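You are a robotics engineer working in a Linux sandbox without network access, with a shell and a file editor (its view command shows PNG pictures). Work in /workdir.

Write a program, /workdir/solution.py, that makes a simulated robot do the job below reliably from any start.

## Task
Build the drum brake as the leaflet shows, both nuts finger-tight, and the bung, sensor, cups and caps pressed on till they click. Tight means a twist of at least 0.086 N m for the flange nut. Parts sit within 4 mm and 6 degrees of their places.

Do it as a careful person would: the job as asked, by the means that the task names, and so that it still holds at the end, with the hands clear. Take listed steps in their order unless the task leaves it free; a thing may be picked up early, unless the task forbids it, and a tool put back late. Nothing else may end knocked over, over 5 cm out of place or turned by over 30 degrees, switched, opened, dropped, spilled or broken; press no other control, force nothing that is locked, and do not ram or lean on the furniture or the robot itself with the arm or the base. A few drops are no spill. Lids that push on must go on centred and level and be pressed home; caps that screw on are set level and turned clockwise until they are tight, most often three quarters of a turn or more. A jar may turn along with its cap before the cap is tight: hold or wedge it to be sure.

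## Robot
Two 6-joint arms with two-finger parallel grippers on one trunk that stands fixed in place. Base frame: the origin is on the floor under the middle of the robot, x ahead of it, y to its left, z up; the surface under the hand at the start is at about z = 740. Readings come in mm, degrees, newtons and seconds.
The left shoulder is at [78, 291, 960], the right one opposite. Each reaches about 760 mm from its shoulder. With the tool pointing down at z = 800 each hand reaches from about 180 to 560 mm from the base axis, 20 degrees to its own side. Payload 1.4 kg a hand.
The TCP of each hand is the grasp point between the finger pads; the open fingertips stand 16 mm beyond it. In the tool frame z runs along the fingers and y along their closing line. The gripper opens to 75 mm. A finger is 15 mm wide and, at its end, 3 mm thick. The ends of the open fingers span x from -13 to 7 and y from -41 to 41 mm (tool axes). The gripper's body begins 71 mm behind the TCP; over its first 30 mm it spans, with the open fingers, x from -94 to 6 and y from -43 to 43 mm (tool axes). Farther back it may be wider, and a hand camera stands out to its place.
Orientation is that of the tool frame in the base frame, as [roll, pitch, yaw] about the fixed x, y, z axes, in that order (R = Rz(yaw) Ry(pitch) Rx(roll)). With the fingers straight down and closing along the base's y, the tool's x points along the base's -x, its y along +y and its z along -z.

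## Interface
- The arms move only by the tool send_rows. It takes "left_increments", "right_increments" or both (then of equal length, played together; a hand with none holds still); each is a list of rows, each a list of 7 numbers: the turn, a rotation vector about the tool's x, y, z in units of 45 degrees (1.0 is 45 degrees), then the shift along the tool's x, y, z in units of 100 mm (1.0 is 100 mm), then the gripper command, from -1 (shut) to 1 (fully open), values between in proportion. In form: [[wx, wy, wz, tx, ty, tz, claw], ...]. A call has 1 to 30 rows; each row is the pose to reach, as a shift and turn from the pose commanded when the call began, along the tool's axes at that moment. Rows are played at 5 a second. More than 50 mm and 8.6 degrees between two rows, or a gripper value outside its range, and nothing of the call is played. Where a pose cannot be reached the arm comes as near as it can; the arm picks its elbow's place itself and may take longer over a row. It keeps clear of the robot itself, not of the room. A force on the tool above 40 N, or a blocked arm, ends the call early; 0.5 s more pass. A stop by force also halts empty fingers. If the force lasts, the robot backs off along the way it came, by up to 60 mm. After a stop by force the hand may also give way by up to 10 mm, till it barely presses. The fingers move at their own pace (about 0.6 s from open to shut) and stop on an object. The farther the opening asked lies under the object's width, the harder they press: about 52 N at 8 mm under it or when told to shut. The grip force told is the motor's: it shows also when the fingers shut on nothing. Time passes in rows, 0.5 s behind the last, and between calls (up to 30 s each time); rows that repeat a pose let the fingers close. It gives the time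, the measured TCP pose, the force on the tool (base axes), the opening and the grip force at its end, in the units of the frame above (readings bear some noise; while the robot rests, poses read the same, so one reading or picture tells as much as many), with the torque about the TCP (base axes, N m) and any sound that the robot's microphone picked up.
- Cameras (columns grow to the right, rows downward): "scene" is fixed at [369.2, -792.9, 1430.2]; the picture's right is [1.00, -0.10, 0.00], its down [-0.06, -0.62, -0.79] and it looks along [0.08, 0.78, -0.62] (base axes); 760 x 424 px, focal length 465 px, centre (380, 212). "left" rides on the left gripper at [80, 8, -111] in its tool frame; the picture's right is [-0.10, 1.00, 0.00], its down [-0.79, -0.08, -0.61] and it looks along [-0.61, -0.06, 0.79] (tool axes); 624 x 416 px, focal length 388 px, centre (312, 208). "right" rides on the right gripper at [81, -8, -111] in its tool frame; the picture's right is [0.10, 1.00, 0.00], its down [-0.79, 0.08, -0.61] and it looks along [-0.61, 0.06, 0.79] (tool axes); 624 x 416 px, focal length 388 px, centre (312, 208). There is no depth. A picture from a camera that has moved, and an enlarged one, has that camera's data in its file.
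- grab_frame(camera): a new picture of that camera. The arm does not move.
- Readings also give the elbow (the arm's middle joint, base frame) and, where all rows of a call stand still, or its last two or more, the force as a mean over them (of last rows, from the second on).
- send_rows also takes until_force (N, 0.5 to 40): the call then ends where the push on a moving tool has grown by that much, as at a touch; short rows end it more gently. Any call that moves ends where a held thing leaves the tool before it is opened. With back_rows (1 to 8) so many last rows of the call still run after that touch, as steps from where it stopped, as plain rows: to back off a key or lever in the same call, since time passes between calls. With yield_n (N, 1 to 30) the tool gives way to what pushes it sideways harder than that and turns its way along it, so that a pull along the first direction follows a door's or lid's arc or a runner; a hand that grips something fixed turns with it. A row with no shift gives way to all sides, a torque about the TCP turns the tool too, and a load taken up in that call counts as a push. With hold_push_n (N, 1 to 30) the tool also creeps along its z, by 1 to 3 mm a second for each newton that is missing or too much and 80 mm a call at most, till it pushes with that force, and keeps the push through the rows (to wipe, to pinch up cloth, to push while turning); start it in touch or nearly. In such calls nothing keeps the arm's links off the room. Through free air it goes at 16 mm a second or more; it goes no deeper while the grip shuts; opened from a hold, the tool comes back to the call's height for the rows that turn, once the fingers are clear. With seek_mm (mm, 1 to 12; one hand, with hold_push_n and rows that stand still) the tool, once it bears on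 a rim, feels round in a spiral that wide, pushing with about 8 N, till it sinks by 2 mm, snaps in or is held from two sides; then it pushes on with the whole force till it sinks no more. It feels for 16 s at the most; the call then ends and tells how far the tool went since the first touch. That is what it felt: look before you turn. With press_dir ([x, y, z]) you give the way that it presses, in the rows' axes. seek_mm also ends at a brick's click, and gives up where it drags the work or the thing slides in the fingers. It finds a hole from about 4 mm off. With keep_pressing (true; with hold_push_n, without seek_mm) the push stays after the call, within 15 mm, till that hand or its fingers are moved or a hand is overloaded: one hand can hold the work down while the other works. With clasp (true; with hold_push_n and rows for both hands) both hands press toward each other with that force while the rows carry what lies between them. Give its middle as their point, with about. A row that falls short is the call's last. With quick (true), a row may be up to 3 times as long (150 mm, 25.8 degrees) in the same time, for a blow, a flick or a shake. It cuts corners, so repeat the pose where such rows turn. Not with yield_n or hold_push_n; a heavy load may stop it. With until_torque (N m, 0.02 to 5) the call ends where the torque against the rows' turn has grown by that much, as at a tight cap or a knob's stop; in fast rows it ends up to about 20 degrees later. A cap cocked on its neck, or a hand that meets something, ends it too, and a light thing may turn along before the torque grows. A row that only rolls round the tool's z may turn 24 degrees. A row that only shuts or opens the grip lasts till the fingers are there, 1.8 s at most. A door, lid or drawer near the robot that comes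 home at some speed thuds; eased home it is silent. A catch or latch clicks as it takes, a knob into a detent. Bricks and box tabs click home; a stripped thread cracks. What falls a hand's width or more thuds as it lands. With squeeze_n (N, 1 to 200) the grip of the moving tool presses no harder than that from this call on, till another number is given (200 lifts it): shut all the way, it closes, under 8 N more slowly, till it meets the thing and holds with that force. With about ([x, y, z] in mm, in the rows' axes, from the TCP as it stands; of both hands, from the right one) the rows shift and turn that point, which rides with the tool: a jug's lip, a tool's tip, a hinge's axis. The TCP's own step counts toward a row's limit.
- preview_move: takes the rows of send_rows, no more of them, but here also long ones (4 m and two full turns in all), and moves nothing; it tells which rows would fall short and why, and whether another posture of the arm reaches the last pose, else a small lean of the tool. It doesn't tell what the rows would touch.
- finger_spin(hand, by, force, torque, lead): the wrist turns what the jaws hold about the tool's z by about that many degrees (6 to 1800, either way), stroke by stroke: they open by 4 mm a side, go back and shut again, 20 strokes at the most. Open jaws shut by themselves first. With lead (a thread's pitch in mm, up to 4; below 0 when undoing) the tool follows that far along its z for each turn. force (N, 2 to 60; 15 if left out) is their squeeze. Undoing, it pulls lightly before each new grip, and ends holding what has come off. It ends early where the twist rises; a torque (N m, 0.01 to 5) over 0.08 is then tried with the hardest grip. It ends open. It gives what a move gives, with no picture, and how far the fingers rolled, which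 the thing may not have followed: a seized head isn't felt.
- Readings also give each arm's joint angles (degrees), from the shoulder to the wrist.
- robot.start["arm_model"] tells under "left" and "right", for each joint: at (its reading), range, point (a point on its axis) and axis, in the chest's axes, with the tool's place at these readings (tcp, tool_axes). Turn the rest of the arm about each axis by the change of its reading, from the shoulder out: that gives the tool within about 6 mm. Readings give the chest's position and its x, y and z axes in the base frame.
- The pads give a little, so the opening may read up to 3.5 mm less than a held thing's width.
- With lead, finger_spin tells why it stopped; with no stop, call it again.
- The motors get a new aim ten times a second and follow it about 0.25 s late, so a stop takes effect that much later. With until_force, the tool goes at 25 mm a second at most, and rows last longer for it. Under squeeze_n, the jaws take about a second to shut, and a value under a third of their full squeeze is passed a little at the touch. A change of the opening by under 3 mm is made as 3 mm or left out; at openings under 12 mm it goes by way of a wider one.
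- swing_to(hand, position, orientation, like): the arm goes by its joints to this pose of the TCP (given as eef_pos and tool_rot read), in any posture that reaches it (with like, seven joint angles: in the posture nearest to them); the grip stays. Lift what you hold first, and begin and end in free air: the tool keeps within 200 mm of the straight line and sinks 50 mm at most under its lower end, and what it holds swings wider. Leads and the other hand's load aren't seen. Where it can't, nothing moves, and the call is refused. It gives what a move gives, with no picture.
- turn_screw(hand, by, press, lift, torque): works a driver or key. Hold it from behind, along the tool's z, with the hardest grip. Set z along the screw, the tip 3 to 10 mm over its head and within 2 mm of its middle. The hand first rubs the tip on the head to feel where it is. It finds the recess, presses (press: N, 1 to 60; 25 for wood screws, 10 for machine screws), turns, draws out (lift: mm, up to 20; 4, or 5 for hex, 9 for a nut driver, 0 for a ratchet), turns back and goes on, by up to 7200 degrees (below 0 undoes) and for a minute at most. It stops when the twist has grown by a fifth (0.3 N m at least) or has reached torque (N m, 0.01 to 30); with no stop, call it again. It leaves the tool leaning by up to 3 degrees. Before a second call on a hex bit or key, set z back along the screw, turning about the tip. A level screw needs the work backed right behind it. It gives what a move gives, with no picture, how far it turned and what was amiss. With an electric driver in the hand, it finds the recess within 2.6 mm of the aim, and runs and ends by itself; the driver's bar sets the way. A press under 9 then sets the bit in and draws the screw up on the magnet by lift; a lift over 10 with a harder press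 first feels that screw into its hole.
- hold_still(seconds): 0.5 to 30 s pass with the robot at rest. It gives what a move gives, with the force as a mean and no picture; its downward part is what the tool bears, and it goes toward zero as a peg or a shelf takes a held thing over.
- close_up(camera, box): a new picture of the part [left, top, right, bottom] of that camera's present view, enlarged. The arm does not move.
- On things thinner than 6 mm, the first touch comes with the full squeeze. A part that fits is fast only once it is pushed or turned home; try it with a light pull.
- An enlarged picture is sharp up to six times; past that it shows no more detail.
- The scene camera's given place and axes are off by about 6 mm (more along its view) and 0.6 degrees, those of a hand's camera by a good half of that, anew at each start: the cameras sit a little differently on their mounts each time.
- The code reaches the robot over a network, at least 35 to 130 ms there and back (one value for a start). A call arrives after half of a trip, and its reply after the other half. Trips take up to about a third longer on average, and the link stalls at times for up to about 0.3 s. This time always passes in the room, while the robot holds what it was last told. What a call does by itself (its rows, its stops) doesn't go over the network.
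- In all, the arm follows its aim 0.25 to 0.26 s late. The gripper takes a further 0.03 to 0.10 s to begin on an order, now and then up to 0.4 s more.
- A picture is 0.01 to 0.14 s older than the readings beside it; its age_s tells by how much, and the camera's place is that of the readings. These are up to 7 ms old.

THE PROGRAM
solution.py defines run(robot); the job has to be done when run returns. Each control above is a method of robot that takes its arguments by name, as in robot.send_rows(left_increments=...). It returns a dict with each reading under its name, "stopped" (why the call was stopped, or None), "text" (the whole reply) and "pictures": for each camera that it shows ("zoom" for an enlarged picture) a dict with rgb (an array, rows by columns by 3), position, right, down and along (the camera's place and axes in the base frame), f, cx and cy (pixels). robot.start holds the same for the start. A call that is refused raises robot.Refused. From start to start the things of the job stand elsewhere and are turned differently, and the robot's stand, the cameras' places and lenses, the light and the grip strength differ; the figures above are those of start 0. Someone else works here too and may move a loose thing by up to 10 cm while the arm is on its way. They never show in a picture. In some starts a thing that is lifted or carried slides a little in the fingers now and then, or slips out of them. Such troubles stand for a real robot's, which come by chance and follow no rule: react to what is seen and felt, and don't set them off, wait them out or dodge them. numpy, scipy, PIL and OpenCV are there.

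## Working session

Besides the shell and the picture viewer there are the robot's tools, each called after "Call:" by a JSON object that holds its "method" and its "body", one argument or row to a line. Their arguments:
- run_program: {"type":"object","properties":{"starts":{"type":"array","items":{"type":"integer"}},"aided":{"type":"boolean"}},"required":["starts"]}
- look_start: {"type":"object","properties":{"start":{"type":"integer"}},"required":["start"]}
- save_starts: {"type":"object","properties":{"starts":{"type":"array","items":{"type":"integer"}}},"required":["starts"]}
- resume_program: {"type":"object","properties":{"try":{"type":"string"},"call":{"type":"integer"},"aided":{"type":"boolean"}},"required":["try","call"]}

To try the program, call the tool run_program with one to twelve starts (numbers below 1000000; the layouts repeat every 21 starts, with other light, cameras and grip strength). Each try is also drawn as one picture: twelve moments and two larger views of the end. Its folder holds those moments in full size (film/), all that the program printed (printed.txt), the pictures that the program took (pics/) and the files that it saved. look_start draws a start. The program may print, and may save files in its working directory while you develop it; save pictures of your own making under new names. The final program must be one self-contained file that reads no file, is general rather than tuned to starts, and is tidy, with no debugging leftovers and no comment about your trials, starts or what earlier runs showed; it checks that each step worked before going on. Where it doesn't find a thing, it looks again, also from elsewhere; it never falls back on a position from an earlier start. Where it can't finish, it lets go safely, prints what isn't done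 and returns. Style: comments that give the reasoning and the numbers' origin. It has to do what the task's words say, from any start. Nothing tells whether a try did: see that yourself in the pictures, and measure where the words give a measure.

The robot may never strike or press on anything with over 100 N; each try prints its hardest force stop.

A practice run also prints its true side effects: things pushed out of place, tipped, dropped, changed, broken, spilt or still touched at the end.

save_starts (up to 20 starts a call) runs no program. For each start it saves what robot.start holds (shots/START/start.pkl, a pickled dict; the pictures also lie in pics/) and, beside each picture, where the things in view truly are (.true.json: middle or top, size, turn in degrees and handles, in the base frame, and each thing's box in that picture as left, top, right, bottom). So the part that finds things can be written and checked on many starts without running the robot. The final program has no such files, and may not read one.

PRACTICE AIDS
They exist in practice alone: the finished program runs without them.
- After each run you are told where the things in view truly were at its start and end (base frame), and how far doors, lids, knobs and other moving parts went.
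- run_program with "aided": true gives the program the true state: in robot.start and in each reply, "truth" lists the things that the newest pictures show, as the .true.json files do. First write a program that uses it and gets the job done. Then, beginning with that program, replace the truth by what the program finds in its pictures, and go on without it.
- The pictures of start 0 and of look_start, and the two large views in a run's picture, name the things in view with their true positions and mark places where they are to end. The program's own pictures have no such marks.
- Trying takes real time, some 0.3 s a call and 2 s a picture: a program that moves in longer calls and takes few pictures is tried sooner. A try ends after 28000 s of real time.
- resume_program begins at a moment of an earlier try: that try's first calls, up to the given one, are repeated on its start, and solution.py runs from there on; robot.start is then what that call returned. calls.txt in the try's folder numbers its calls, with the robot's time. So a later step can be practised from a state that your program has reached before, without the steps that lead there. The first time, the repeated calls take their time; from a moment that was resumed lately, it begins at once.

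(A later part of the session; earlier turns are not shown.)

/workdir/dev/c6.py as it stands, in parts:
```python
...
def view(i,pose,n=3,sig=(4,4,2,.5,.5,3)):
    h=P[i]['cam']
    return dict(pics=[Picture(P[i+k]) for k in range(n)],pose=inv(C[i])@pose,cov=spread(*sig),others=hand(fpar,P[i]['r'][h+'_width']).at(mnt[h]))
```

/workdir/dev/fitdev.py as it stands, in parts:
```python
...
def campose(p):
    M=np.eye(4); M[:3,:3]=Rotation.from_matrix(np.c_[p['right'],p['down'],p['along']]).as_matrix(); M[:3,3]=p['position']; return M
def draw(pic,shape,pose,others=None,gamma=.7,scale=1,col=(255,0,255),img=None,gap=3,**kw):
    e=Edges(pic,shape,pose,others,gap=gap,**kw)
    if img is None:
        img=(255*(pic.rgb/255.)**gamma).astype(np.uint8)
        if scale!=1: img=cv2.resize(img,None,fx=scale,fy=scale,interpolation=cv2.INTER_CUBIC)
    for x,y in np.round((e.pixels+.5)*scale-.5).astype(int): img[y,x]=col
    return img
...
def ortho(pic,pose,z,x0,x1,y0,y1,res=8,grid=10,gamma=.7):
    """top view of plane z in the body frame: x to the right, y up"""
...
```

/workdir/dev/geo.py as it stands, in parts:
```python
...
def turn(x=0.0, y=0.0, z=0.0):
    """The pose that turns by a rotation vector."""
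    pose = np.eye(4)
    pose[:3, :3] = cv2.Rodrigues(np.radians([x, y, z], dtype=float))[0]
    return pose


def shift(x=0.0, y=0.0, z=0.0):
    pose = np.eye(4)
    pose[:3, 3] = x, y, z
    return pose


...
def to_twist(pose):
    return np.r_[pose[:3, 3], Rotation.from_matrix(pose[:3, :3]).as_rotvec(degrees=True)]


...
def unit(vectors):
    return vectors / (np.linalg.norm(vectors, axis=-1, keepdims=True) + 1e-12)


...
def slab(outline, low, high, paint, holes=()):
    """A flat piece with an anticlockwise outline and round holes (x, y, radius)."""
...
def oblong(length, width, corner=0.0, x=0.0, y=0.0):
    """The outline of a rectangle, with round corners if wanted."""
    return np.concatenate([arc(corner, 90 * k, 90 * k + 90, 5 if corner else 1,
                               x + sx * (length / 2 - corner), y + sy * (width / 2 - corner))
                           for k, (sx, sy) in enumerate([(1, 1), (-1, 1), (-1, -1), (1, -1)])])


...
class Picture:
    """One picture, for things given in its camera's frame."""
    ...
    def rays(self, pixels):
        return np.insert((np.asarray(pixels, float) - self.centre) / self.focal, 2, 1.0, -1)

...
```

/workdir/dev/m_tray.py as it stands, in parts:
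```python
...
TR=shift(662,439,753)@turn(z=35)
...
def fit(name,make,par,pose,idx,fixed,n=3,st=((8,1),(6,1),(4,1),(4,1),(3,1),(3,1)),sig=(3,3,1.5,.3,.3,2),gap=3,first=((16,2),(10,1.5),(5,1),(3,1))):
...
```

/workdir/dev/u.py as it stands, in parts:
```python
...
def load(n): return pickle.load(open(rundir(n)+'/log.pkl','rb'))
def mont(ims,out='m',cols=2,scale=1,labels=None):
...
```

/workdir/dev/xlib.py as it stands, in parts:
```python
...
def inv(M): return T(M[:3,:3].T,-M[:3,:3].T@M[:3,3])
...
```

View /workdir/v/a.png

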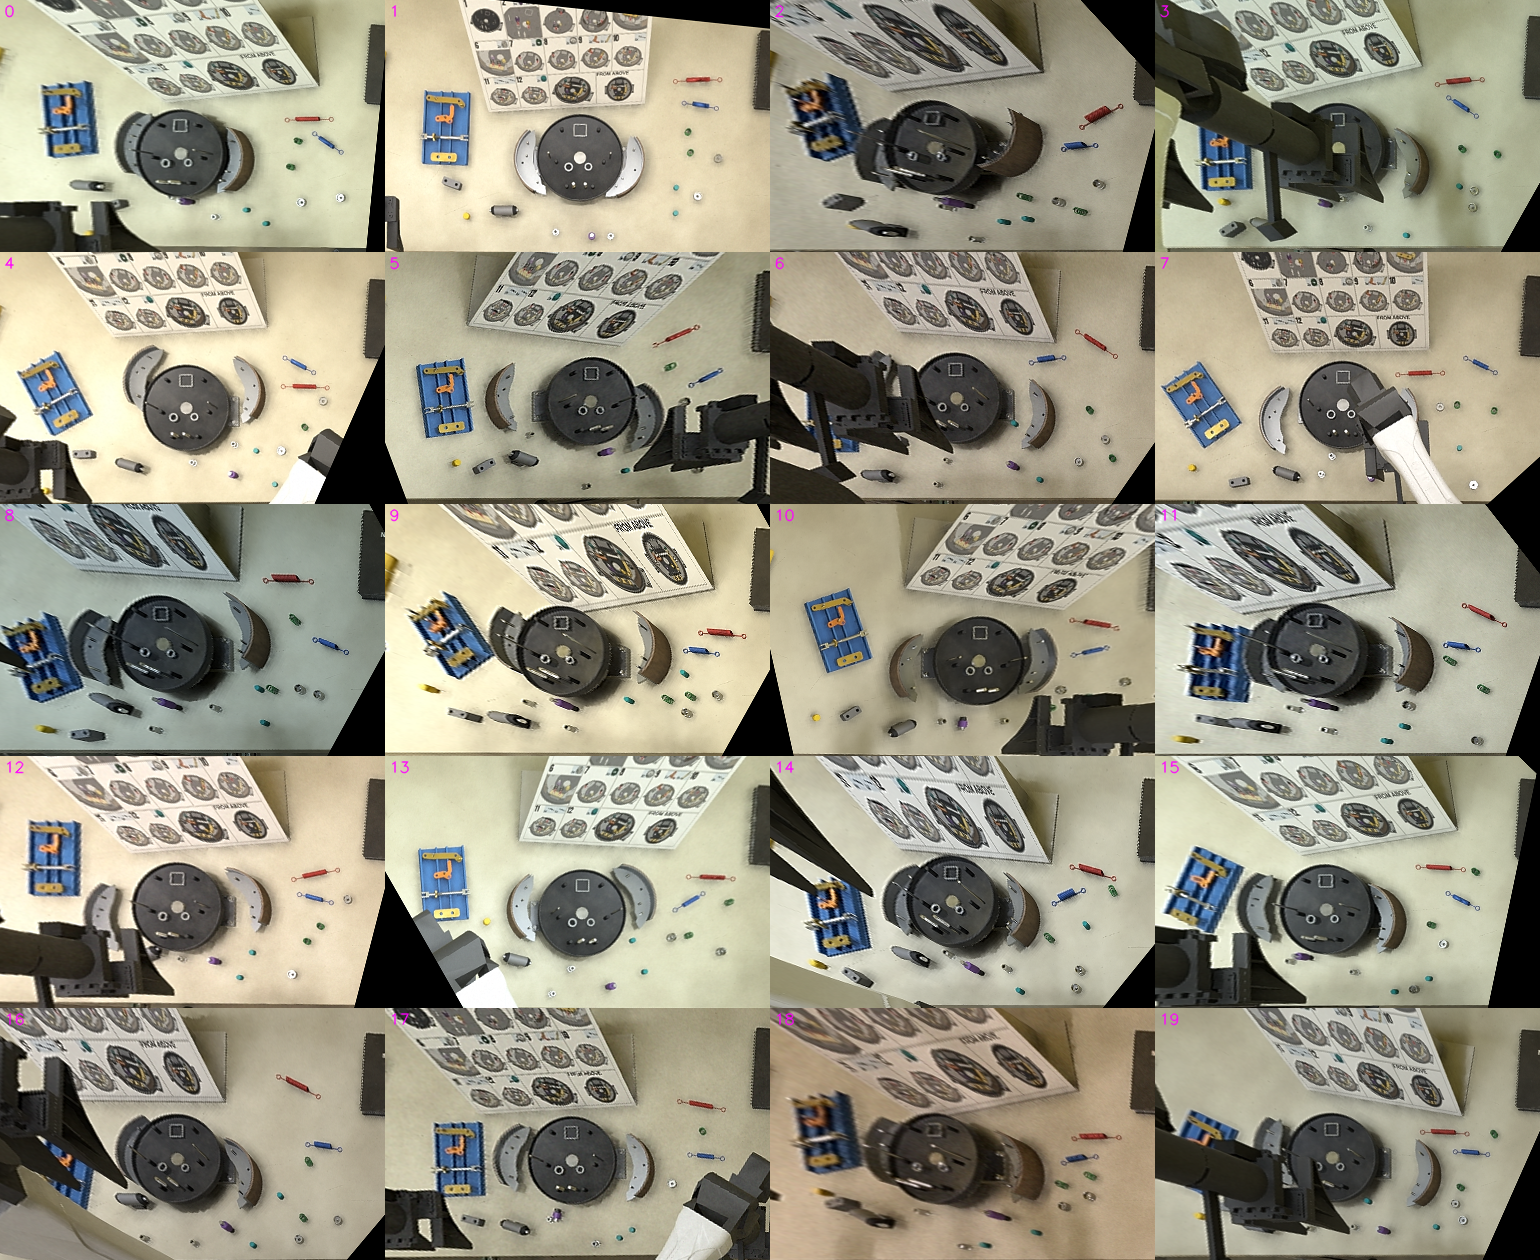

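```bash
cd /workdir/dev
cat > m_fix.py <<'E'
from m_tray import *
def tray(p):
    s=slab(oblong(p['l'],p['w']),0,p['t'],'tray')
    for y in(p['a'],-p['a'],p['b'],-p['b']): s+=slab(oblong(p['l2'],p['rw'],0,0,y),p['t'],p['h'],'tray')
    return s
views,par=fit('tray',tray,dict(l=178,l2=178,w=116,t=3,a=14.5,b=55.5,rw=4,h=13),TR@shift(-73,-5,-13)@turn(z=1),(40,43,46,49,52,55),'t rw h',n=1,st=((12,1),(8,1),(6,1),(4,1),(4,1),(3,1)))
v=views[3]; ims=[draw(v['pics'][0],tray(par),v['pose'],v['others'],gap=3)]
v=views[1]; ims+=[draw(v['pics'][0],tray(par),v['pose'],v['others'],gap=3)]
for n in('cover','strut'): print(n,to_twist(inv(views[3]['pose'])@pickle.load(open('/tmp/m_%s.pkl'%n,'rb'))[0][0]['pose']))
for n in('pawl','lever'): print(n,to_twist(inv(views[0]['pose'])@pickle.load(open('/tmp/m_%s.pkl'%n,'rb'))[0][0]['pose']))
PLW=shift(541.25,36.76,768.5)@turn(z=1.6)
for i in(34,103): v=view(i,PLW); ims.append(ortho(v['pics'][0],v['pose'],-22,-78,78,*((70,174) if i<100 else(-174,-70)),res=4))
u.mont(ims,'a')
p=pickle.load(open('../shots/0/start.pkl','rb'))['pictures']['scene']; pc=Picture(p); Cw=campose(p)
def ray(uv): return Cw[:3,:3]@pc.rays(uv)
def on(uv): r=ray(uv); return Cw[:3,3]+r*(740-Cw[2,3])/r[2]
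a,b=on((557,331)),on((473,196)); e=unit(b-a); r=ray((683,208)); t=((a-Cw[:3,3])@e)/(r@e); c=Cw[:3,3]+t*r; print(a,b,c,np.linalg.norm(b-a),np.degrees(np.arctan2(np.hypot(*(c-a)[:2]),c[2]-740)))
E
python m_fix.py
```

```text
tray
l=176.18(0.48) l2=174.08(0.48) w=120.38(0.31) a=13.81(0.04) b=56.37(0.14)
q [0.64 0.65 0.65 0.67 0.72 0.64]
l=176.52(0.39) l2=173.62(0.38) w=121.67(0.28) t=2.78(0.20) a=13.96(0.04) b=56.91(0.13) rw=4.88(0.03) h=11.04(0.21)
q [0.69 0.67 0.67 0.69 0.74 0.67]
cover [-71.83   0.02  12.57   0.2   -0.72  -0.03]
strut [-20.36   0.36  16.44  -0.28  -0.12  -0.37]
pawl [ 92.35 -29.14  11.42  -0.46  -0.14  90.1 ]
lever [27.16 -3.4  11.07 -0.06 -0.2  90.28]
[ 739.07 -300.19  740.  ] [692.07 117.52 740.  ] [ 879.24 -284.41  998.86] 420.33882374945756 28.587242332380264
```

View /workdir/v/a.png

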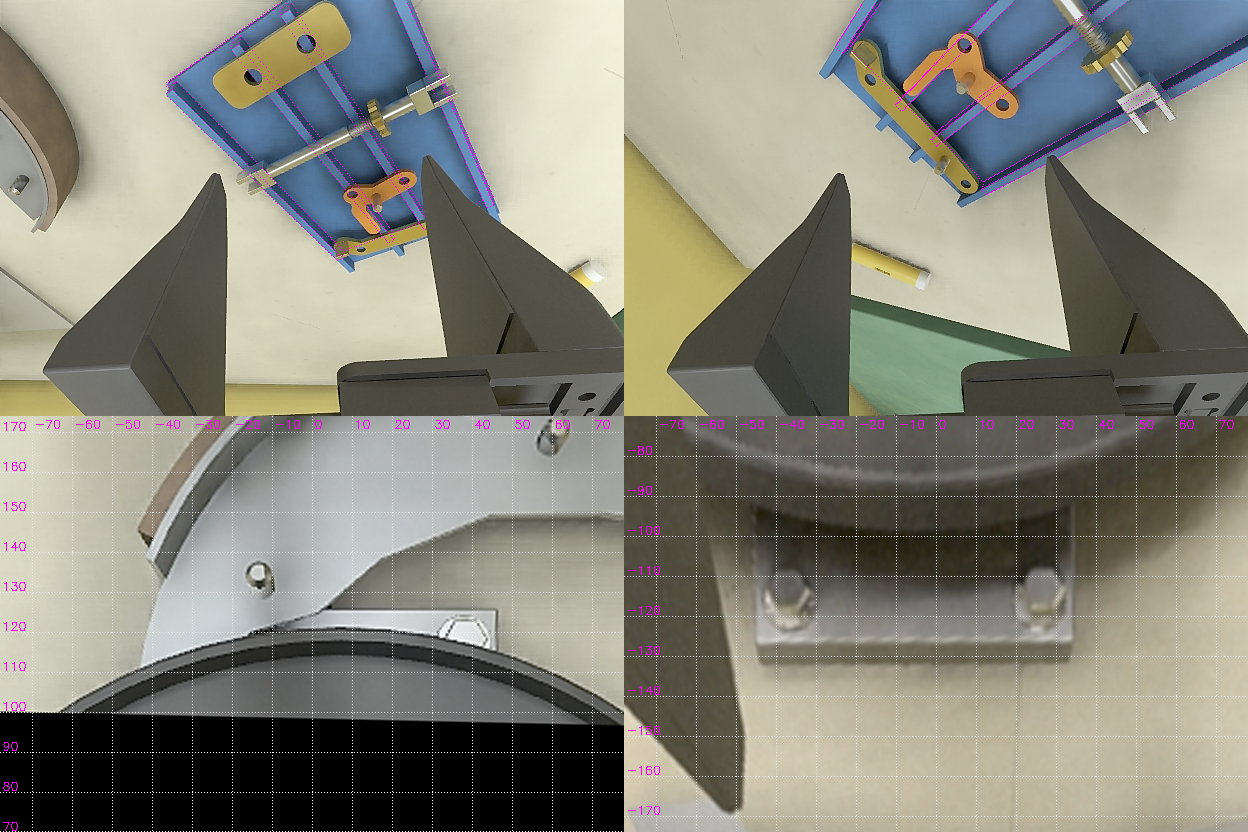

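```bash
cd /workdir/dev; sed -i 's/dict(l=178,l2=178,w=116,t=3,a=14.5,b=55.5,rw=4,h=13),TR@shift(-73,-5,-13)/dict(l=190,l2=190,w=120,t=3,a=14,b=56,rw=4,h=13),TR@shift(-71,-5,-13)/; /^p=pickle/,$d' m_fix.py; sed -i 's/^PLW.*//; s/^for i in(34.*//' m_fix.py; python m_fix.py
```

```text
tray
l=194.06(0.46) l2=191.21(0.47) w=119.64(0.30) a=13.73(0.04) b=56.02(0.14)
q [0.68 0.65 0.68 0.69 0.74 0.67]
l=193.74(0.39) l2=191.39(0.39) w=120.82(0.27) t=3.33(0.21) a=13.88(0.03) b=56.59(0.12) rw=4.86(0.03) h=11.54(0.21)
q [0.72 0.68 0.69 0.7  0.75 0.71]
cover [-80.55  -0.33  11.98   0.11  -0.62  -0.06]
strut [-29.07  -0.01  15.76  -0.37  -0.03  -0.4 ]
pawl [ 81.32 -29.64  10.99  -0.39  -0.11  90.05]
lever [16.15 -3.84 10.74  0.01 -0.17 90.23]
```

View /workdir/v/a.png

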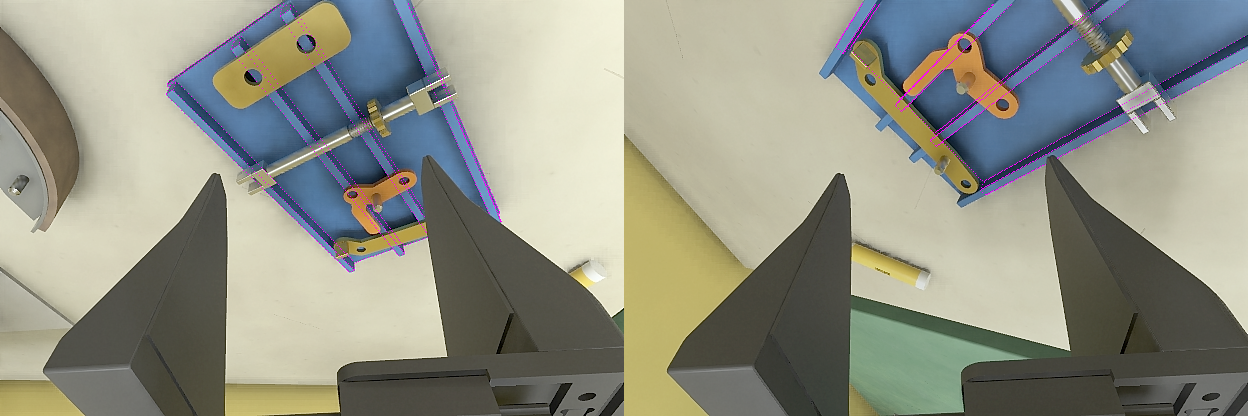

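```bash
cd /workdir; python - <<'E'
import pickle
d=pickle.load(open('shots/0/start.pkl','rb'))
print(d.keys())
for h in('left','right'):
    m=d['arm_model'][h]; print(m.keys()); print([(j['at'],j['range']) for j in m['joints']] if 'joints' in m else m)
print({k:v for k,v in d['pictures']['left'].items() if k!='rgb'})
L=pickle.load(open('runs/010_start9/log.pkl','rb'))
print(L['log'][5]['text'][:1200])
import numpy as np
for s in range(0,20,3):
    d=pickle.load(open(f'shots/{s}/start.pkl','rb')); print(s,d['chest position'],d['left_eef_pos'],d['right_eef_pos'],d['pictures']['left']['f'],d['pictures']['left']['rgb'].shape)
E
head -c 1200 runs/010_start9/calls.txt
```

```text
dict_keys(['stopped', 'text', 'time_s', 'left_eef_pos', 'left_tool_rot', 'left_force', 'left_ft_torque', 'left_width', 'left_grasp_force', 'left_joint angles', 'left_elbow', 'right_eef_pos', 'right_tool_rot', 'right_force', 'right_ft_torque', 'right_width', 'right_grasp_force', 'right_joint angles', 'right_elbow', 'chest position', 'chest axes', 'pictures', 'arm_model'])
dict_keys(['at', 'range', 'point', 'axis', 'slides', 'tcp', 'tool_axes'])
{'at': [27.61, 9.81, 0.0, 92.84, 77.3, 89.69, 27.33], 'range': [[-148.0, 173.0], [-88.0, 118.0], [0.0, 0.0], [2.0, 175.0], [-88.0, 88.0], [2.0, 178.0], [-118.0, 118.0]], 'point': [[60.0, 300.0, -40.9], [77.7, 290.7, 0.0], [77.7, 290.7, 0.0], [117.6, 269.9, 260.1], [341.1, 153.0, 265.0], [376.1, 134.7, 191.1], [341.1, 152.8, 155.7]], 'axis': [[0.0, 0.0, -1.0], [0.4635, 0.8861, 0.0], [0.0, 0.0, 0.0], [0.4635, 0.8861, 0.0], [0.4635, 0.8861, 0.0], [0.8861, -0.4635, 0.0008], [0.0018, 0.0052, 1.0]], 'slides': [False, False, False, False, False, False, False], 'tcp': [296.8, 152.3, 24.8], 'tool_axes': [[-1.0, 0.0049, 0.0018], [0.0049, 1.0, -0.0052], [-0.0018, -0.0052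, -1.0]]}
dict_keys(['at', 'range', 'point', 'axis', 'slides', 'tcp', 'tool_axes'])
{'at': [28.73, 11.7, 0.0, 90.54, 77.68, 89.74, 28.47], 'range': [[-148.0, 173.0], [-88.0, 118.0], [0.0, 0.0], [2.0, 175.0], [-88.0, 88.0], [2.0, 178.0], [-118.0, 118.0]], 'point': [[60.0, -300.0, -40.9], [77.5, -290.4, 0.0], [77.5, -290.4, 0.0], [124.5, -264.6, 258.5], [345.6, -143.4, 265.2], [380.3, -124.4, 191.2], [345.6, -143.2, 155.9]], 'axis': [[0.0, 0.0, 1.0], [-0.4807, 0.8769, 0.0], [0.0, 0.0, 0.0], [-0.4807, 0.8769, 0.0], [-0.4807, 0.8769, 0.0], [-0.8769, -0.4807, -0.0013], [-0.0011, 0.0047, -1.0]], 'slides': [False, False, False, False, False, False, False], 'tcp': [301.5, -142.8, 24.9], 'tool_axes': [[-1.0, -0.0045, 0.0011], [-0.0045, 1.0, 0.0047], [-0.0011, 0.0047, -1.0]]}
{'position': array([ 217.1,  160.8, 1095.5]), 'right': array([ 0.1018,  0.9948, -0.0055]), 'down': array([ 0.7882, -0.0773,  0.6105]), 'along': array([ 0.607 , -0.0664, -0.7919]), 'f': 388.5, 'cx': 312.0, 'cy': 208.0, 'age_s': 0.041}
time_s: 7.1
left_eef_pos: [515.9, 66.3, 844.0]
left_tool_rot: [-180.0, 18.5, 150.9]
left_force: [3.0, -0.8, 0.2]
left_ft_torque: [-0.02, 0.0, -0.07]
left_width: 74.9
left_grasp_force: 0.1
left_joint angles: [27.1, 52.0, 0.0, 60.1, 49.3, 89.4, -1.9]
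left_elbow: [262.9, 195.9, 1122.1]
right_eef_pos: [329.9, -330.6, 950.7]
right_tool_rot: [-179.8, 0.0, 179.6]
right_force: [1.2, 0.4, 0.4]
right_ft_torque: [-0.02, 0.01, -0.02]
right_width: 74.9
right_grasp_force: 0.1
right_joint angles: [-5.5, 9.7, 0.0, 100.7, 69.5, 90.2, -5.1]
right_elbow: [124.3, -306.0, 1220.0]
left joints allow a turn about the tool's z of: [120.0, -120.0]
chest position: [-0.0, 0.0, 960.1]
chest axes: [[1.0, 0.0, 0.0], [0.0, 1.0, 0.0], [0.0, 0.0, 1.0]]
0 [0.1, 0.0, 960.0] [296.6, 152.4, 984.9] [301.4, -142.6, 985.0] 388.5 (416, 624, 3)
3 [-0.1, -0.1, 960.0] [318.5, 105.8, 984.5] [337.3, -204.9, 985.0] 388.5 (416, 624, 3)
6 [-0.0, -0.1, 960.1] [310.7, 122.1, 984.7] [310.2, -124.9, 984.7] 388.5 (416, 624, 3)
9 [-0.0, 0.0, 960.1] [302.7, 140.1, 985.0] [293.5, -159.3, 1010.1] 388.5 (416, 624, 3)
12 [0.1, -0.2, 960.1] [262.7, 456.2, 1010.9] [295.3, -153.6, 1013.3] 388.5 (416, 624, 3)
15 [-0.1, 0.1, 959.9] [300.1, 146.2, 1012.2] [306.1, -133.1, 984.8] 388.5 (416, 624, 3)
18 [0.1, -0.1, 960.1] [300.8, 144.5, 1017.6] [306.2, -133.9, 984.8] 388.5 (416, 624, 3)
1 1.8 s send_rows
2 3.9 s send_rows
3 4.7 s send_rows
4 4.7 s grab_frame
5 5.5 s send_rows
6 5.5 s grab_frame
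7 6.3 s send_rows
8 6.3 s grab_frame
9 7.1 s send_rows
10 7.1 s grab_frame
11 7.9 s send_rows
12 7.9 s grab_frame
13 8.7 s send_rows
14 8.7 s grab_frame
15 9.5 s send_rows
16 9.5 s grab_frame
17 10.3 s send_rows
18 10.3 s grab_frame
19 11.1 s send_rows
20 11.1 s grab_frame
21 11.8 s send_rows
22 11.9 s grab_frame
23 12.6 s send_rows
24 12.7 s grab_frame
25 13.4 s send_rows
26 13.5 s grab_frame
27 14.2 s send_rows
28 14.3 s grab_frame
29 15.0 s send_rows
30 15.1 s grab_frame
31 15.8 s send_rows
32 15.9 s grab_frame
33 16.6 s send_rows
34 16.7 s grab_frame
35 17.4 s send_rows
36 17.5 s grab_frame
37 18.2 s send_rows
38 18.3 s grab_frame
39 19.0 s send_rows
40 19.1 s grab_frame
41 19.8 s send_rows
42 19.9 s grab_frame
43 20.8 s send_rows
44 20.9 s grab_frame
45 21.6 s send_rows
46 21.7 s grab_frame
47 22.4 s send_rows
48 22.5 s grab_frame
49 23.2 s send_rows
50 23.3 s grab_frame
51 24.0 s send_rows
52 24.1 s grab_frame
53 24.8 s send_rows
54 24.9 s grab_frame
55 25.6 s send_rows
56 25.6 s grab_frame
57 26.4 s send_rows
58 26.5 s grab_frame
59 27.2 s send_rows
60 27.3 s grab_fr
```

```bash
cd /workdir; ls; ls dev runs; wc -l dev/*.py
```

```text
dev
pics
runs
shots
solution.py
start0
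v
dev:
ba0.py
c6.py
e1.py
e2.py
e3.py
e4.py
e5.py
e6.py
f1.py
f2.py
fitdev.py
geo.py
k1.py
k2.py
k3.py
k4.py
k5.py
l1.py
m_fix.py
m_shoe.py
m_shoe2.py
m_small.py
m_tray.py
p1.py
p2.py
p3.py
pm.py
t.py
u.py
xlib.py

runs:
002_start1
003_start9
004_start1
005_start9
006_start9
007_start4
008_start2
009_start9
010_start2
010_start9
   27 dev/ba0.py
   28 dev/c6.py
   20 dev/e1.py
   41 dev/e2.py
   40 dev/e3.py
   26 dev/e4.py
   27 dev/e5.py
   15 dev/e6.py
   30 dev/f1.py
   30 dev/f2.py
   67 dev/fitdev.py
  271 dev/geo.py
   36 dev/k1.py
   34 dev/k2.py
   12 dev/k3.py
   22 dev/k4.py
   15 dev/k5.py
   15 dev/l1.py
   13 dev/m_fix.py
   31 dev/m_shoe.py
   14 dev/m_shoe2.py
   36 dev/m_small.py
   44 dev/m_tray.py
   16 dev/p1.py
   13 dev/p2.py
   12 dev/p3.py
   16 dev/pm.py
    8 dev/t.py
   14 dev/u.py
   96 dev/xlib.py
 1069 total
```

```bash
cd /workdir; cat dev/geo.py
```

```text
import numpy as np
import cv2
from scipy.spatial import Delaunay
from scipy.spatial.transform import Rotation

# ---------------------------------------------------------------- poses (4 x 4 matrices; mm and degrees)

UP = np.array([0.0, 0.0, 1.0])


def turn(x=0.0, y=0.0, z=0.0):
    """The pose that turns by a rotation vector."""
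    pose = np.eye(4)
    pose[:3, :3] = cv2.Rodrigues(np.radians([x, y, z], dtype=float))[0]
    return pose


def shift(x=0.0, y=0.0, z=0.0):
    pose = np.eye(4)
    pose[:3, 3] = x, y, z
    return pose


def inv(pose):
    back = np.eye(4)
    back[:3, :3] = pose[:3, :3].T
    back[:3, 3] = -pose[:3, :3].T @ pose[:3, 3]
    return back


def from_twist(twist):
    """A small motion, given as three shifts and a rotation vector, as a pose."""
    return shift(*twist[:3]) @ turn(*twist[3:])


def to_twist(pose):
    return np.r_[pose[:3, 3], Rotation.from_matrix(pose[:3, :3]).as_rotvec(degrees=True)]


def carry(pose):
    """The 6 x 6 matrix that takes a twist from a pose's own frame into the frame that the pose is given in."""
    rot, out = pose[:3, :3], np.zeros((6, 6))
    out[:3, :3] = out[3:, 3:] = rot
    out[:3, 3:] = np.cross(pose[:3, 3], rot, axisb=0, axisc=0) * np.pi / 180
    return out


def apply(pose, points):
    return np.asarray(points, float) @ pose[:3, :3].T + pose[:3, 3]


def unit(vectors):
    return vectors / (np.linalg.norm(vectors, axis=-1, keepdims=True) + 1e-12)


def heading(pose):
    return np.degrees(np.arctan2(pose[1, 0], pose[0, 0]))


def wrap(angle, period=360.0):
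    return (angle + period / 2) % period - period / 2


def spread(*sigmas):
    return np.diag(np.square(np.array(sigmas, float)))


# ---------------------------------------------------------------- shapes

# Rough colours under neutral light. They only tell which way the colour should change across an edge.
# Bare metal mirrors whatever is around it, so it has none.
COLOURS = dict(table=(190, 185, 160), dark=(58, 58, 60), post=(30, 30, 30), light=(150, 150, 145), grey=(120, 120, 120),
               web=(135, 138, 142), brown=(110, 78, 52), black=(35, 35, 35), finger=(45, 44, 38), purple=(105, 55, 135),
               yellow=(205, 160, 25), teal=(35, 135, 130), green=(55, 130, 55), red=(170, 40, 30), blue=(45, 90, 160),
               tray=(45, 90, 140), orange=(215, 115, 40), brass=(160, 130, 45), metal=(np.nan,) * 3)
PAINTS = list(COLOURS)
PALETTE = np.array(list(COLOURS.values()), float)


class Shape:
    """Triangles, which hide things, and line pieces, which may show as edges.

    A line has the normals of the two faces beside it if it shows only as an outline, and zeros if it is a crease."""

    def __init__(self, triangles, paints, lines, normals):
        self.triangles, self.paints, self.lines, self.normals = triangles, paints, lines, normals

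    def __add__(self, other):
        return Shape(*(np.concatenate(pair) for pair in zip(vars(self).values(), vars(other).values())))

    def __radd__(self, zero):
        return self

    def at(self, pose):
        return Shape(apply(pose, self.triangles), self.paints, apply(pose, self.lines), self.normals @ pose[:3, :3].T)

    def plain(self):
        """The same solid without edges to look for."""
        return Shape(self.triangles, self.paints, self.lines[:0], self.normals[:0])


def loft(rings, paint, creases=True, sharp=32.0):
    """The skin over a stack of closed rings of points, anticlockwise seen from above and listed upwards."""
    rings = np.asarray(rings, float)
    ahead = np.roll(rings, -1, 1)
    a, b, c, d = rings[:-1], ahead[:-1], ahead[1:], rings[1:]
    normal = unit(np.cross(c - a, d - b))
    beside = np.stack([normal, np.roll(normal, 1, 1)], 2)
    beside[(beside[:, :, 0] * beside[:, :, 1]).sum(-1) < np.cos(np.radians(sharp))] = 0
    around = np.stack([rings, ahead], 2)[np.broadcast_to(creases, len(rings))].reshape(-1, 2, 3)
    names = np.broadcast_to([PAINTS.index(name) for name in paint.split()], len(a))
    return Shape(np.stack([np.stack([a, b, c], 2), np.stack([a, c, d], 2)], 2).reshape(-1, 3, 3),
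                 np.repeat(names, 2 * rings.shape[1]),
                 np.concatenate([around, np.stack([a, d], 2).reshape(-1, 2, 3)]),
                 np.concatenate([np.zeros_like(around), beside.reshape(-1, 2, 3)]))


def arc(radius, first=0.0, last=345.0, count=24, x=0.0, y=0.0):
    angles = np.radians(np.linspace(first, last, count))
    return np.c_[x + radius * np.cos(angles), y + radius * np.sin(angles)]


def level(outline, z):
    return np.c_[outline, np.full(len(outline), z)]


def lathe(profile, paint, x=0.0, y=0.0, count=24, creases=True):
    """A turned piece. The profile of (radius, height) runs up the outside and down the inside."""
    return loft([level(arc(r, 0, 360 - 360 / count, count, x, y), z) for r, z in profile], paint, creases)


def slab(outline, low, high, paint, holes=()):
    """A flat piece with an anticlockwise outline and round holes (x, y, radius)."""
    outline = np.asarray(outline, float)
    bores = [arc(r, x=x, y=y)[::-1] for x, y, r in holes]
    walls = sum(loft([level(rim, low), level(rim, high)], paint) for rim in [outline] + bores)
    # Points along the long sides keep the triangles of the faces inside the outline.
    sides = [np.linspace(a, b, int(np.linalg.norm(b - a) / 10) + 1, endpoint=False)
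             for a, b in zip(outline, np.roll(outline, -1, 0))]
    points = np.concatenate(sides + bores)
    faces = points[Delaunay(points).simplices]
    faces = faces[[cv2.pointPolygonTest(outline.astype(np.float32), tuple(middle), False) > 0
                   and all(np.hypot(*(middle - (x, y))) > r for x, y, r in holes) for middle in faces.mean(1)]]
    faces = np.concatenate([np.insert(faces, 2, high, 2), np.insert(faces[:, ::-1], 2, low, 2)])
    return walls + Shape(faces, np.full(len(faces), PAINTS.index(paint)), walls.lines[:0], walls.normals[:0])


def oblong(length, width, corner=0.0, x=0.0, y=0.0):
    """The outline of a rectangle, with round corners if wanted."""
    return np.concatenate([arc(corner, 90 * k, 90 * k + 90, 5 if corner else 1,
                               x + sx * (length / 2 - corner), y + sy * (width / 2 - corner))
                           for k, (sx, sy) in enumerate([(1, 1), (-1, 1), (-1, -1), (1, -1)])])


def pin(x, y, radius, low, high, bevel, paint="metal"):
    return lathe([(radius, low), (radius, high - bevel), (radius - bevel, high), (0, high)], paint, x, y, 18)


# ---------------------------------------------------------------- seeing a shape in a picture

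class Picture:
    """One picture, for things given in its camera's frame."""

    def __init__(self, data):
        self.rgb = np.asarray(data["rgb"])
        self.focal, self.centre = data["f"], np.array([data["cx"], data["cy"]]) - 0.5
        self.size = np.array(self.rgb.shape[1::-1])
        self.smooth = {}

    def project(self, points):
        return points[..., :2] / np.maximum(points[..., 2:], 1.0) * self.focal + self.centre

    def rays(self, pixels):
        return np.insert((np.asarray(pixels, float) - self.centre) / self.focal, 2, 1.0, -1)

    def holds(self, pixels, margin=0):
        return ((pixels > margin) & (pixels < self.size - 1 - margin)).all(-1)

    def sample(self, pixels, blur):
        if blur not in self.smooth:
            self.smooth[blur] = cv2.GaussianBlur(self.rgb.astype(np.float32), (0, 0), blur)
        return cv2.remap(self.smooth[blur], pixels.astype(np.float32), None, cv2.INTER_LINEAR,
                         borderMode=cv2.BORDER_REPLICATE)


def first_hit(picture, solid, pixels):
    """Depth and paint of the nearest face behind each pixel; the table's paint where there is none."""
    tri = solid.triangles
    keep = ((np.cross(tri[:, 1] - tri[:, 0], tri[:, 2] - tri[:, 0]) * tri[:, 0]).sum(1) < -1e-6) & (tri[..., 2].min(1) > 5)
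    tri, paints = tri[keep], solid.paints[keep]
    corner = picture.project(tri)
    low, high = corner.min(1), corner.max(1)
    # Pair each triangle with the pixels in its range of columns, then weed the pairs out.
    order = np.argsort(pixels[:, 0])
    first, last = (np.searchsorted(pixels[order, 0], side[:, 0]) for side in (low, high))
    face = np.repeat(np.arange(len(tri)), last - first)
    point = order[np.arange(len(face)) + np.repeat(last - np.cumsum(last - first), last - first)]
    keep = (pixels[point, 1] >= low[face, 1]) & (pixels[point, 1] <= high[face, 1])
    face, point = face[keep], point[keep]
    away = corner[face] - pixels[point, None]
    b, c = np.roll(away, -1, 1), np.roll(away, -2, 1)
    share = b[..., 0] * c[..., 1] - b[..., 1] * c[..., 0]
    share /= share.sum(1, keepdims=True) - 1e-12
    keep = (share > -1e-6).all(1)
    face, point = face[keep], point[keep]
    found = 1 / (share[keep] / tri[face, :, 2]).sum(1)
    order = np.argsort(-found)
    depth, paint = np.full(len(pixels), 1e6), np.zeros(len(pixels), int)
    depth[point[order]], paint[point[order]] = found[order], paints[face[order]]
    return depth, paint


class Edges:
    """Points along the edges of a shape that a picture should show, with the colour step expected across each."""

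    def __init__(self, picture, shape, pose, others=None, gap=5.0):
        seen = shape.at(pose)
        facing = (seen.normals * seen.lines[:, :1]).sum(-1)
        ends = picture.project(seen.lines)
        length = np.linalg.norm(ends[:, 1] - ends[:, 0], axis=1)
        length *= (facing[:, 0] * facing[:, 1] <= 0) & (seen.lines[..., 2].min(1) > 20)
        total = np.cumsum(length)
        marks = np.arange(gap / 2, total[-1], gap)
        line = np.searchsorted(total, marks)
        part = 1 - (total[line] - marks) / length[line]
        points = seen.lines[line, 0] + part[:, None] * (seen.lines[line, 1] - seen.lines[line, 0])
        pixels = picture.project(points)
        keep = picture.holds(pixels, 3)
        line, part, points, pixels = line[keep], part[keep], points[keep], pixels[keep]
        normals = unit(ends[line, 1] - ends[line, 0])[:, ::-1] * (1, -1)
        depth, paint = (a.reshape(3, -1) for a in first_hit(
            picture, seen if others is None else seen + others,
            np.concatenate([pixels - 1.2 * normals, pixels + 1.2 * normals, pixels])))
        keep = depth[2] > points[:, 2] - 0.4
        if shape.paints[0] != PAINTS.index("finger"):
            keep &= (paint[:2] != PAINTS.index("finger")).all(0)
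        self.line, self.part, self.pixels, self.normals = line[keep], part[keep], pixels[keep], normals[keep]
        self.points = apply(inv(pose), points[keep])
        self.paint = paint[:2, keep]
        colours = np.log(PALETTE[self.paint] + 20)
        step = np.nan_to_num(colours[1] - colours[0])
        self.step = unit(step) * (np.linalg.norm(step, axis=1, keepdims=True) > 0.6)
        self.outline = np.abs(depth[0] - depth[1])[keep] > 1.5
        self.picture = picture

    def search(self, reach, blur=1.0):
        """The best few edge crossings within reach of each point: their offsets (pixels) and strengths (0 to 1)."""
        stride = max(blur, 1.0)
        steps = np.arange(-int(reach / stride) - 2, int(reach / stride) + 3) * stride
        grid = self.pixels[:, None] + steps[:, None] * self.normals[:, None]
        along = self.normals[:, None, ::-1] * (1.5 * blur, -1.5 * blur)
        colour = sum(self.picture.sample(grid + k * along, blur) for k in (-1, 0, 1)) / 3
        slope = (colour[:, 2:] - colour[:, :-2]) / (colour[:, 1:-1] + 25)
        score = np.where(self.step.any(1)[:, None], (slope * self.step[:, None]).sum(-1), np.linalg.norm(slope, axis=-1))
        before, here, after = score[:, :-2], score[:, 1:-1], score[:, 2:]
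        offset = steps[2:-2] + stride * np.clip((before - after) / (2 * (before - 2 * here + after) - 1e-9), -0.5, 0.5)
        # Grain gives slopes of about 0.02, the weakest true edges 0.05, most of them 0.2 and more.
        strength = np.where((here > before) & (here >= after) & (here > 0.02), here ** 2 / (here ** 2 + 0.1 ** 2), 0)
        best = np.argsort(-strength, 1)[:, :5]
        self.offset, self.strength = (np.take_along_axis(a, best, 1) for a in (offset, strength))

    def match(self, pose, sigma):
        """How far each point lies from its likely crossing at this pose, how sure that is, and its slope by the pose."""
        points = apply(pose, self.points)
        miss = self.offset - ((self.picture.project(points) - self.pixels) * self.normals).sum(1)[:, None]
        weight = self.strength * np.exp(-0.5 * (miss / sigma) ** 2)
        total = weight.sum(1)
        pull = np.c_[self.normals, -(self.normals * points[:, :2]).sum(1) / points[:, 2]] * self.picture.focal / points[:, 2:]
        pull = pull @ pose[:3, :3]
        return ((weight * miss).sum(1) / (total + 1e-9), total / (total + 0.15),
                np.c_[pull, np.cross(self.points, pull) * np.pi / 180])
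```

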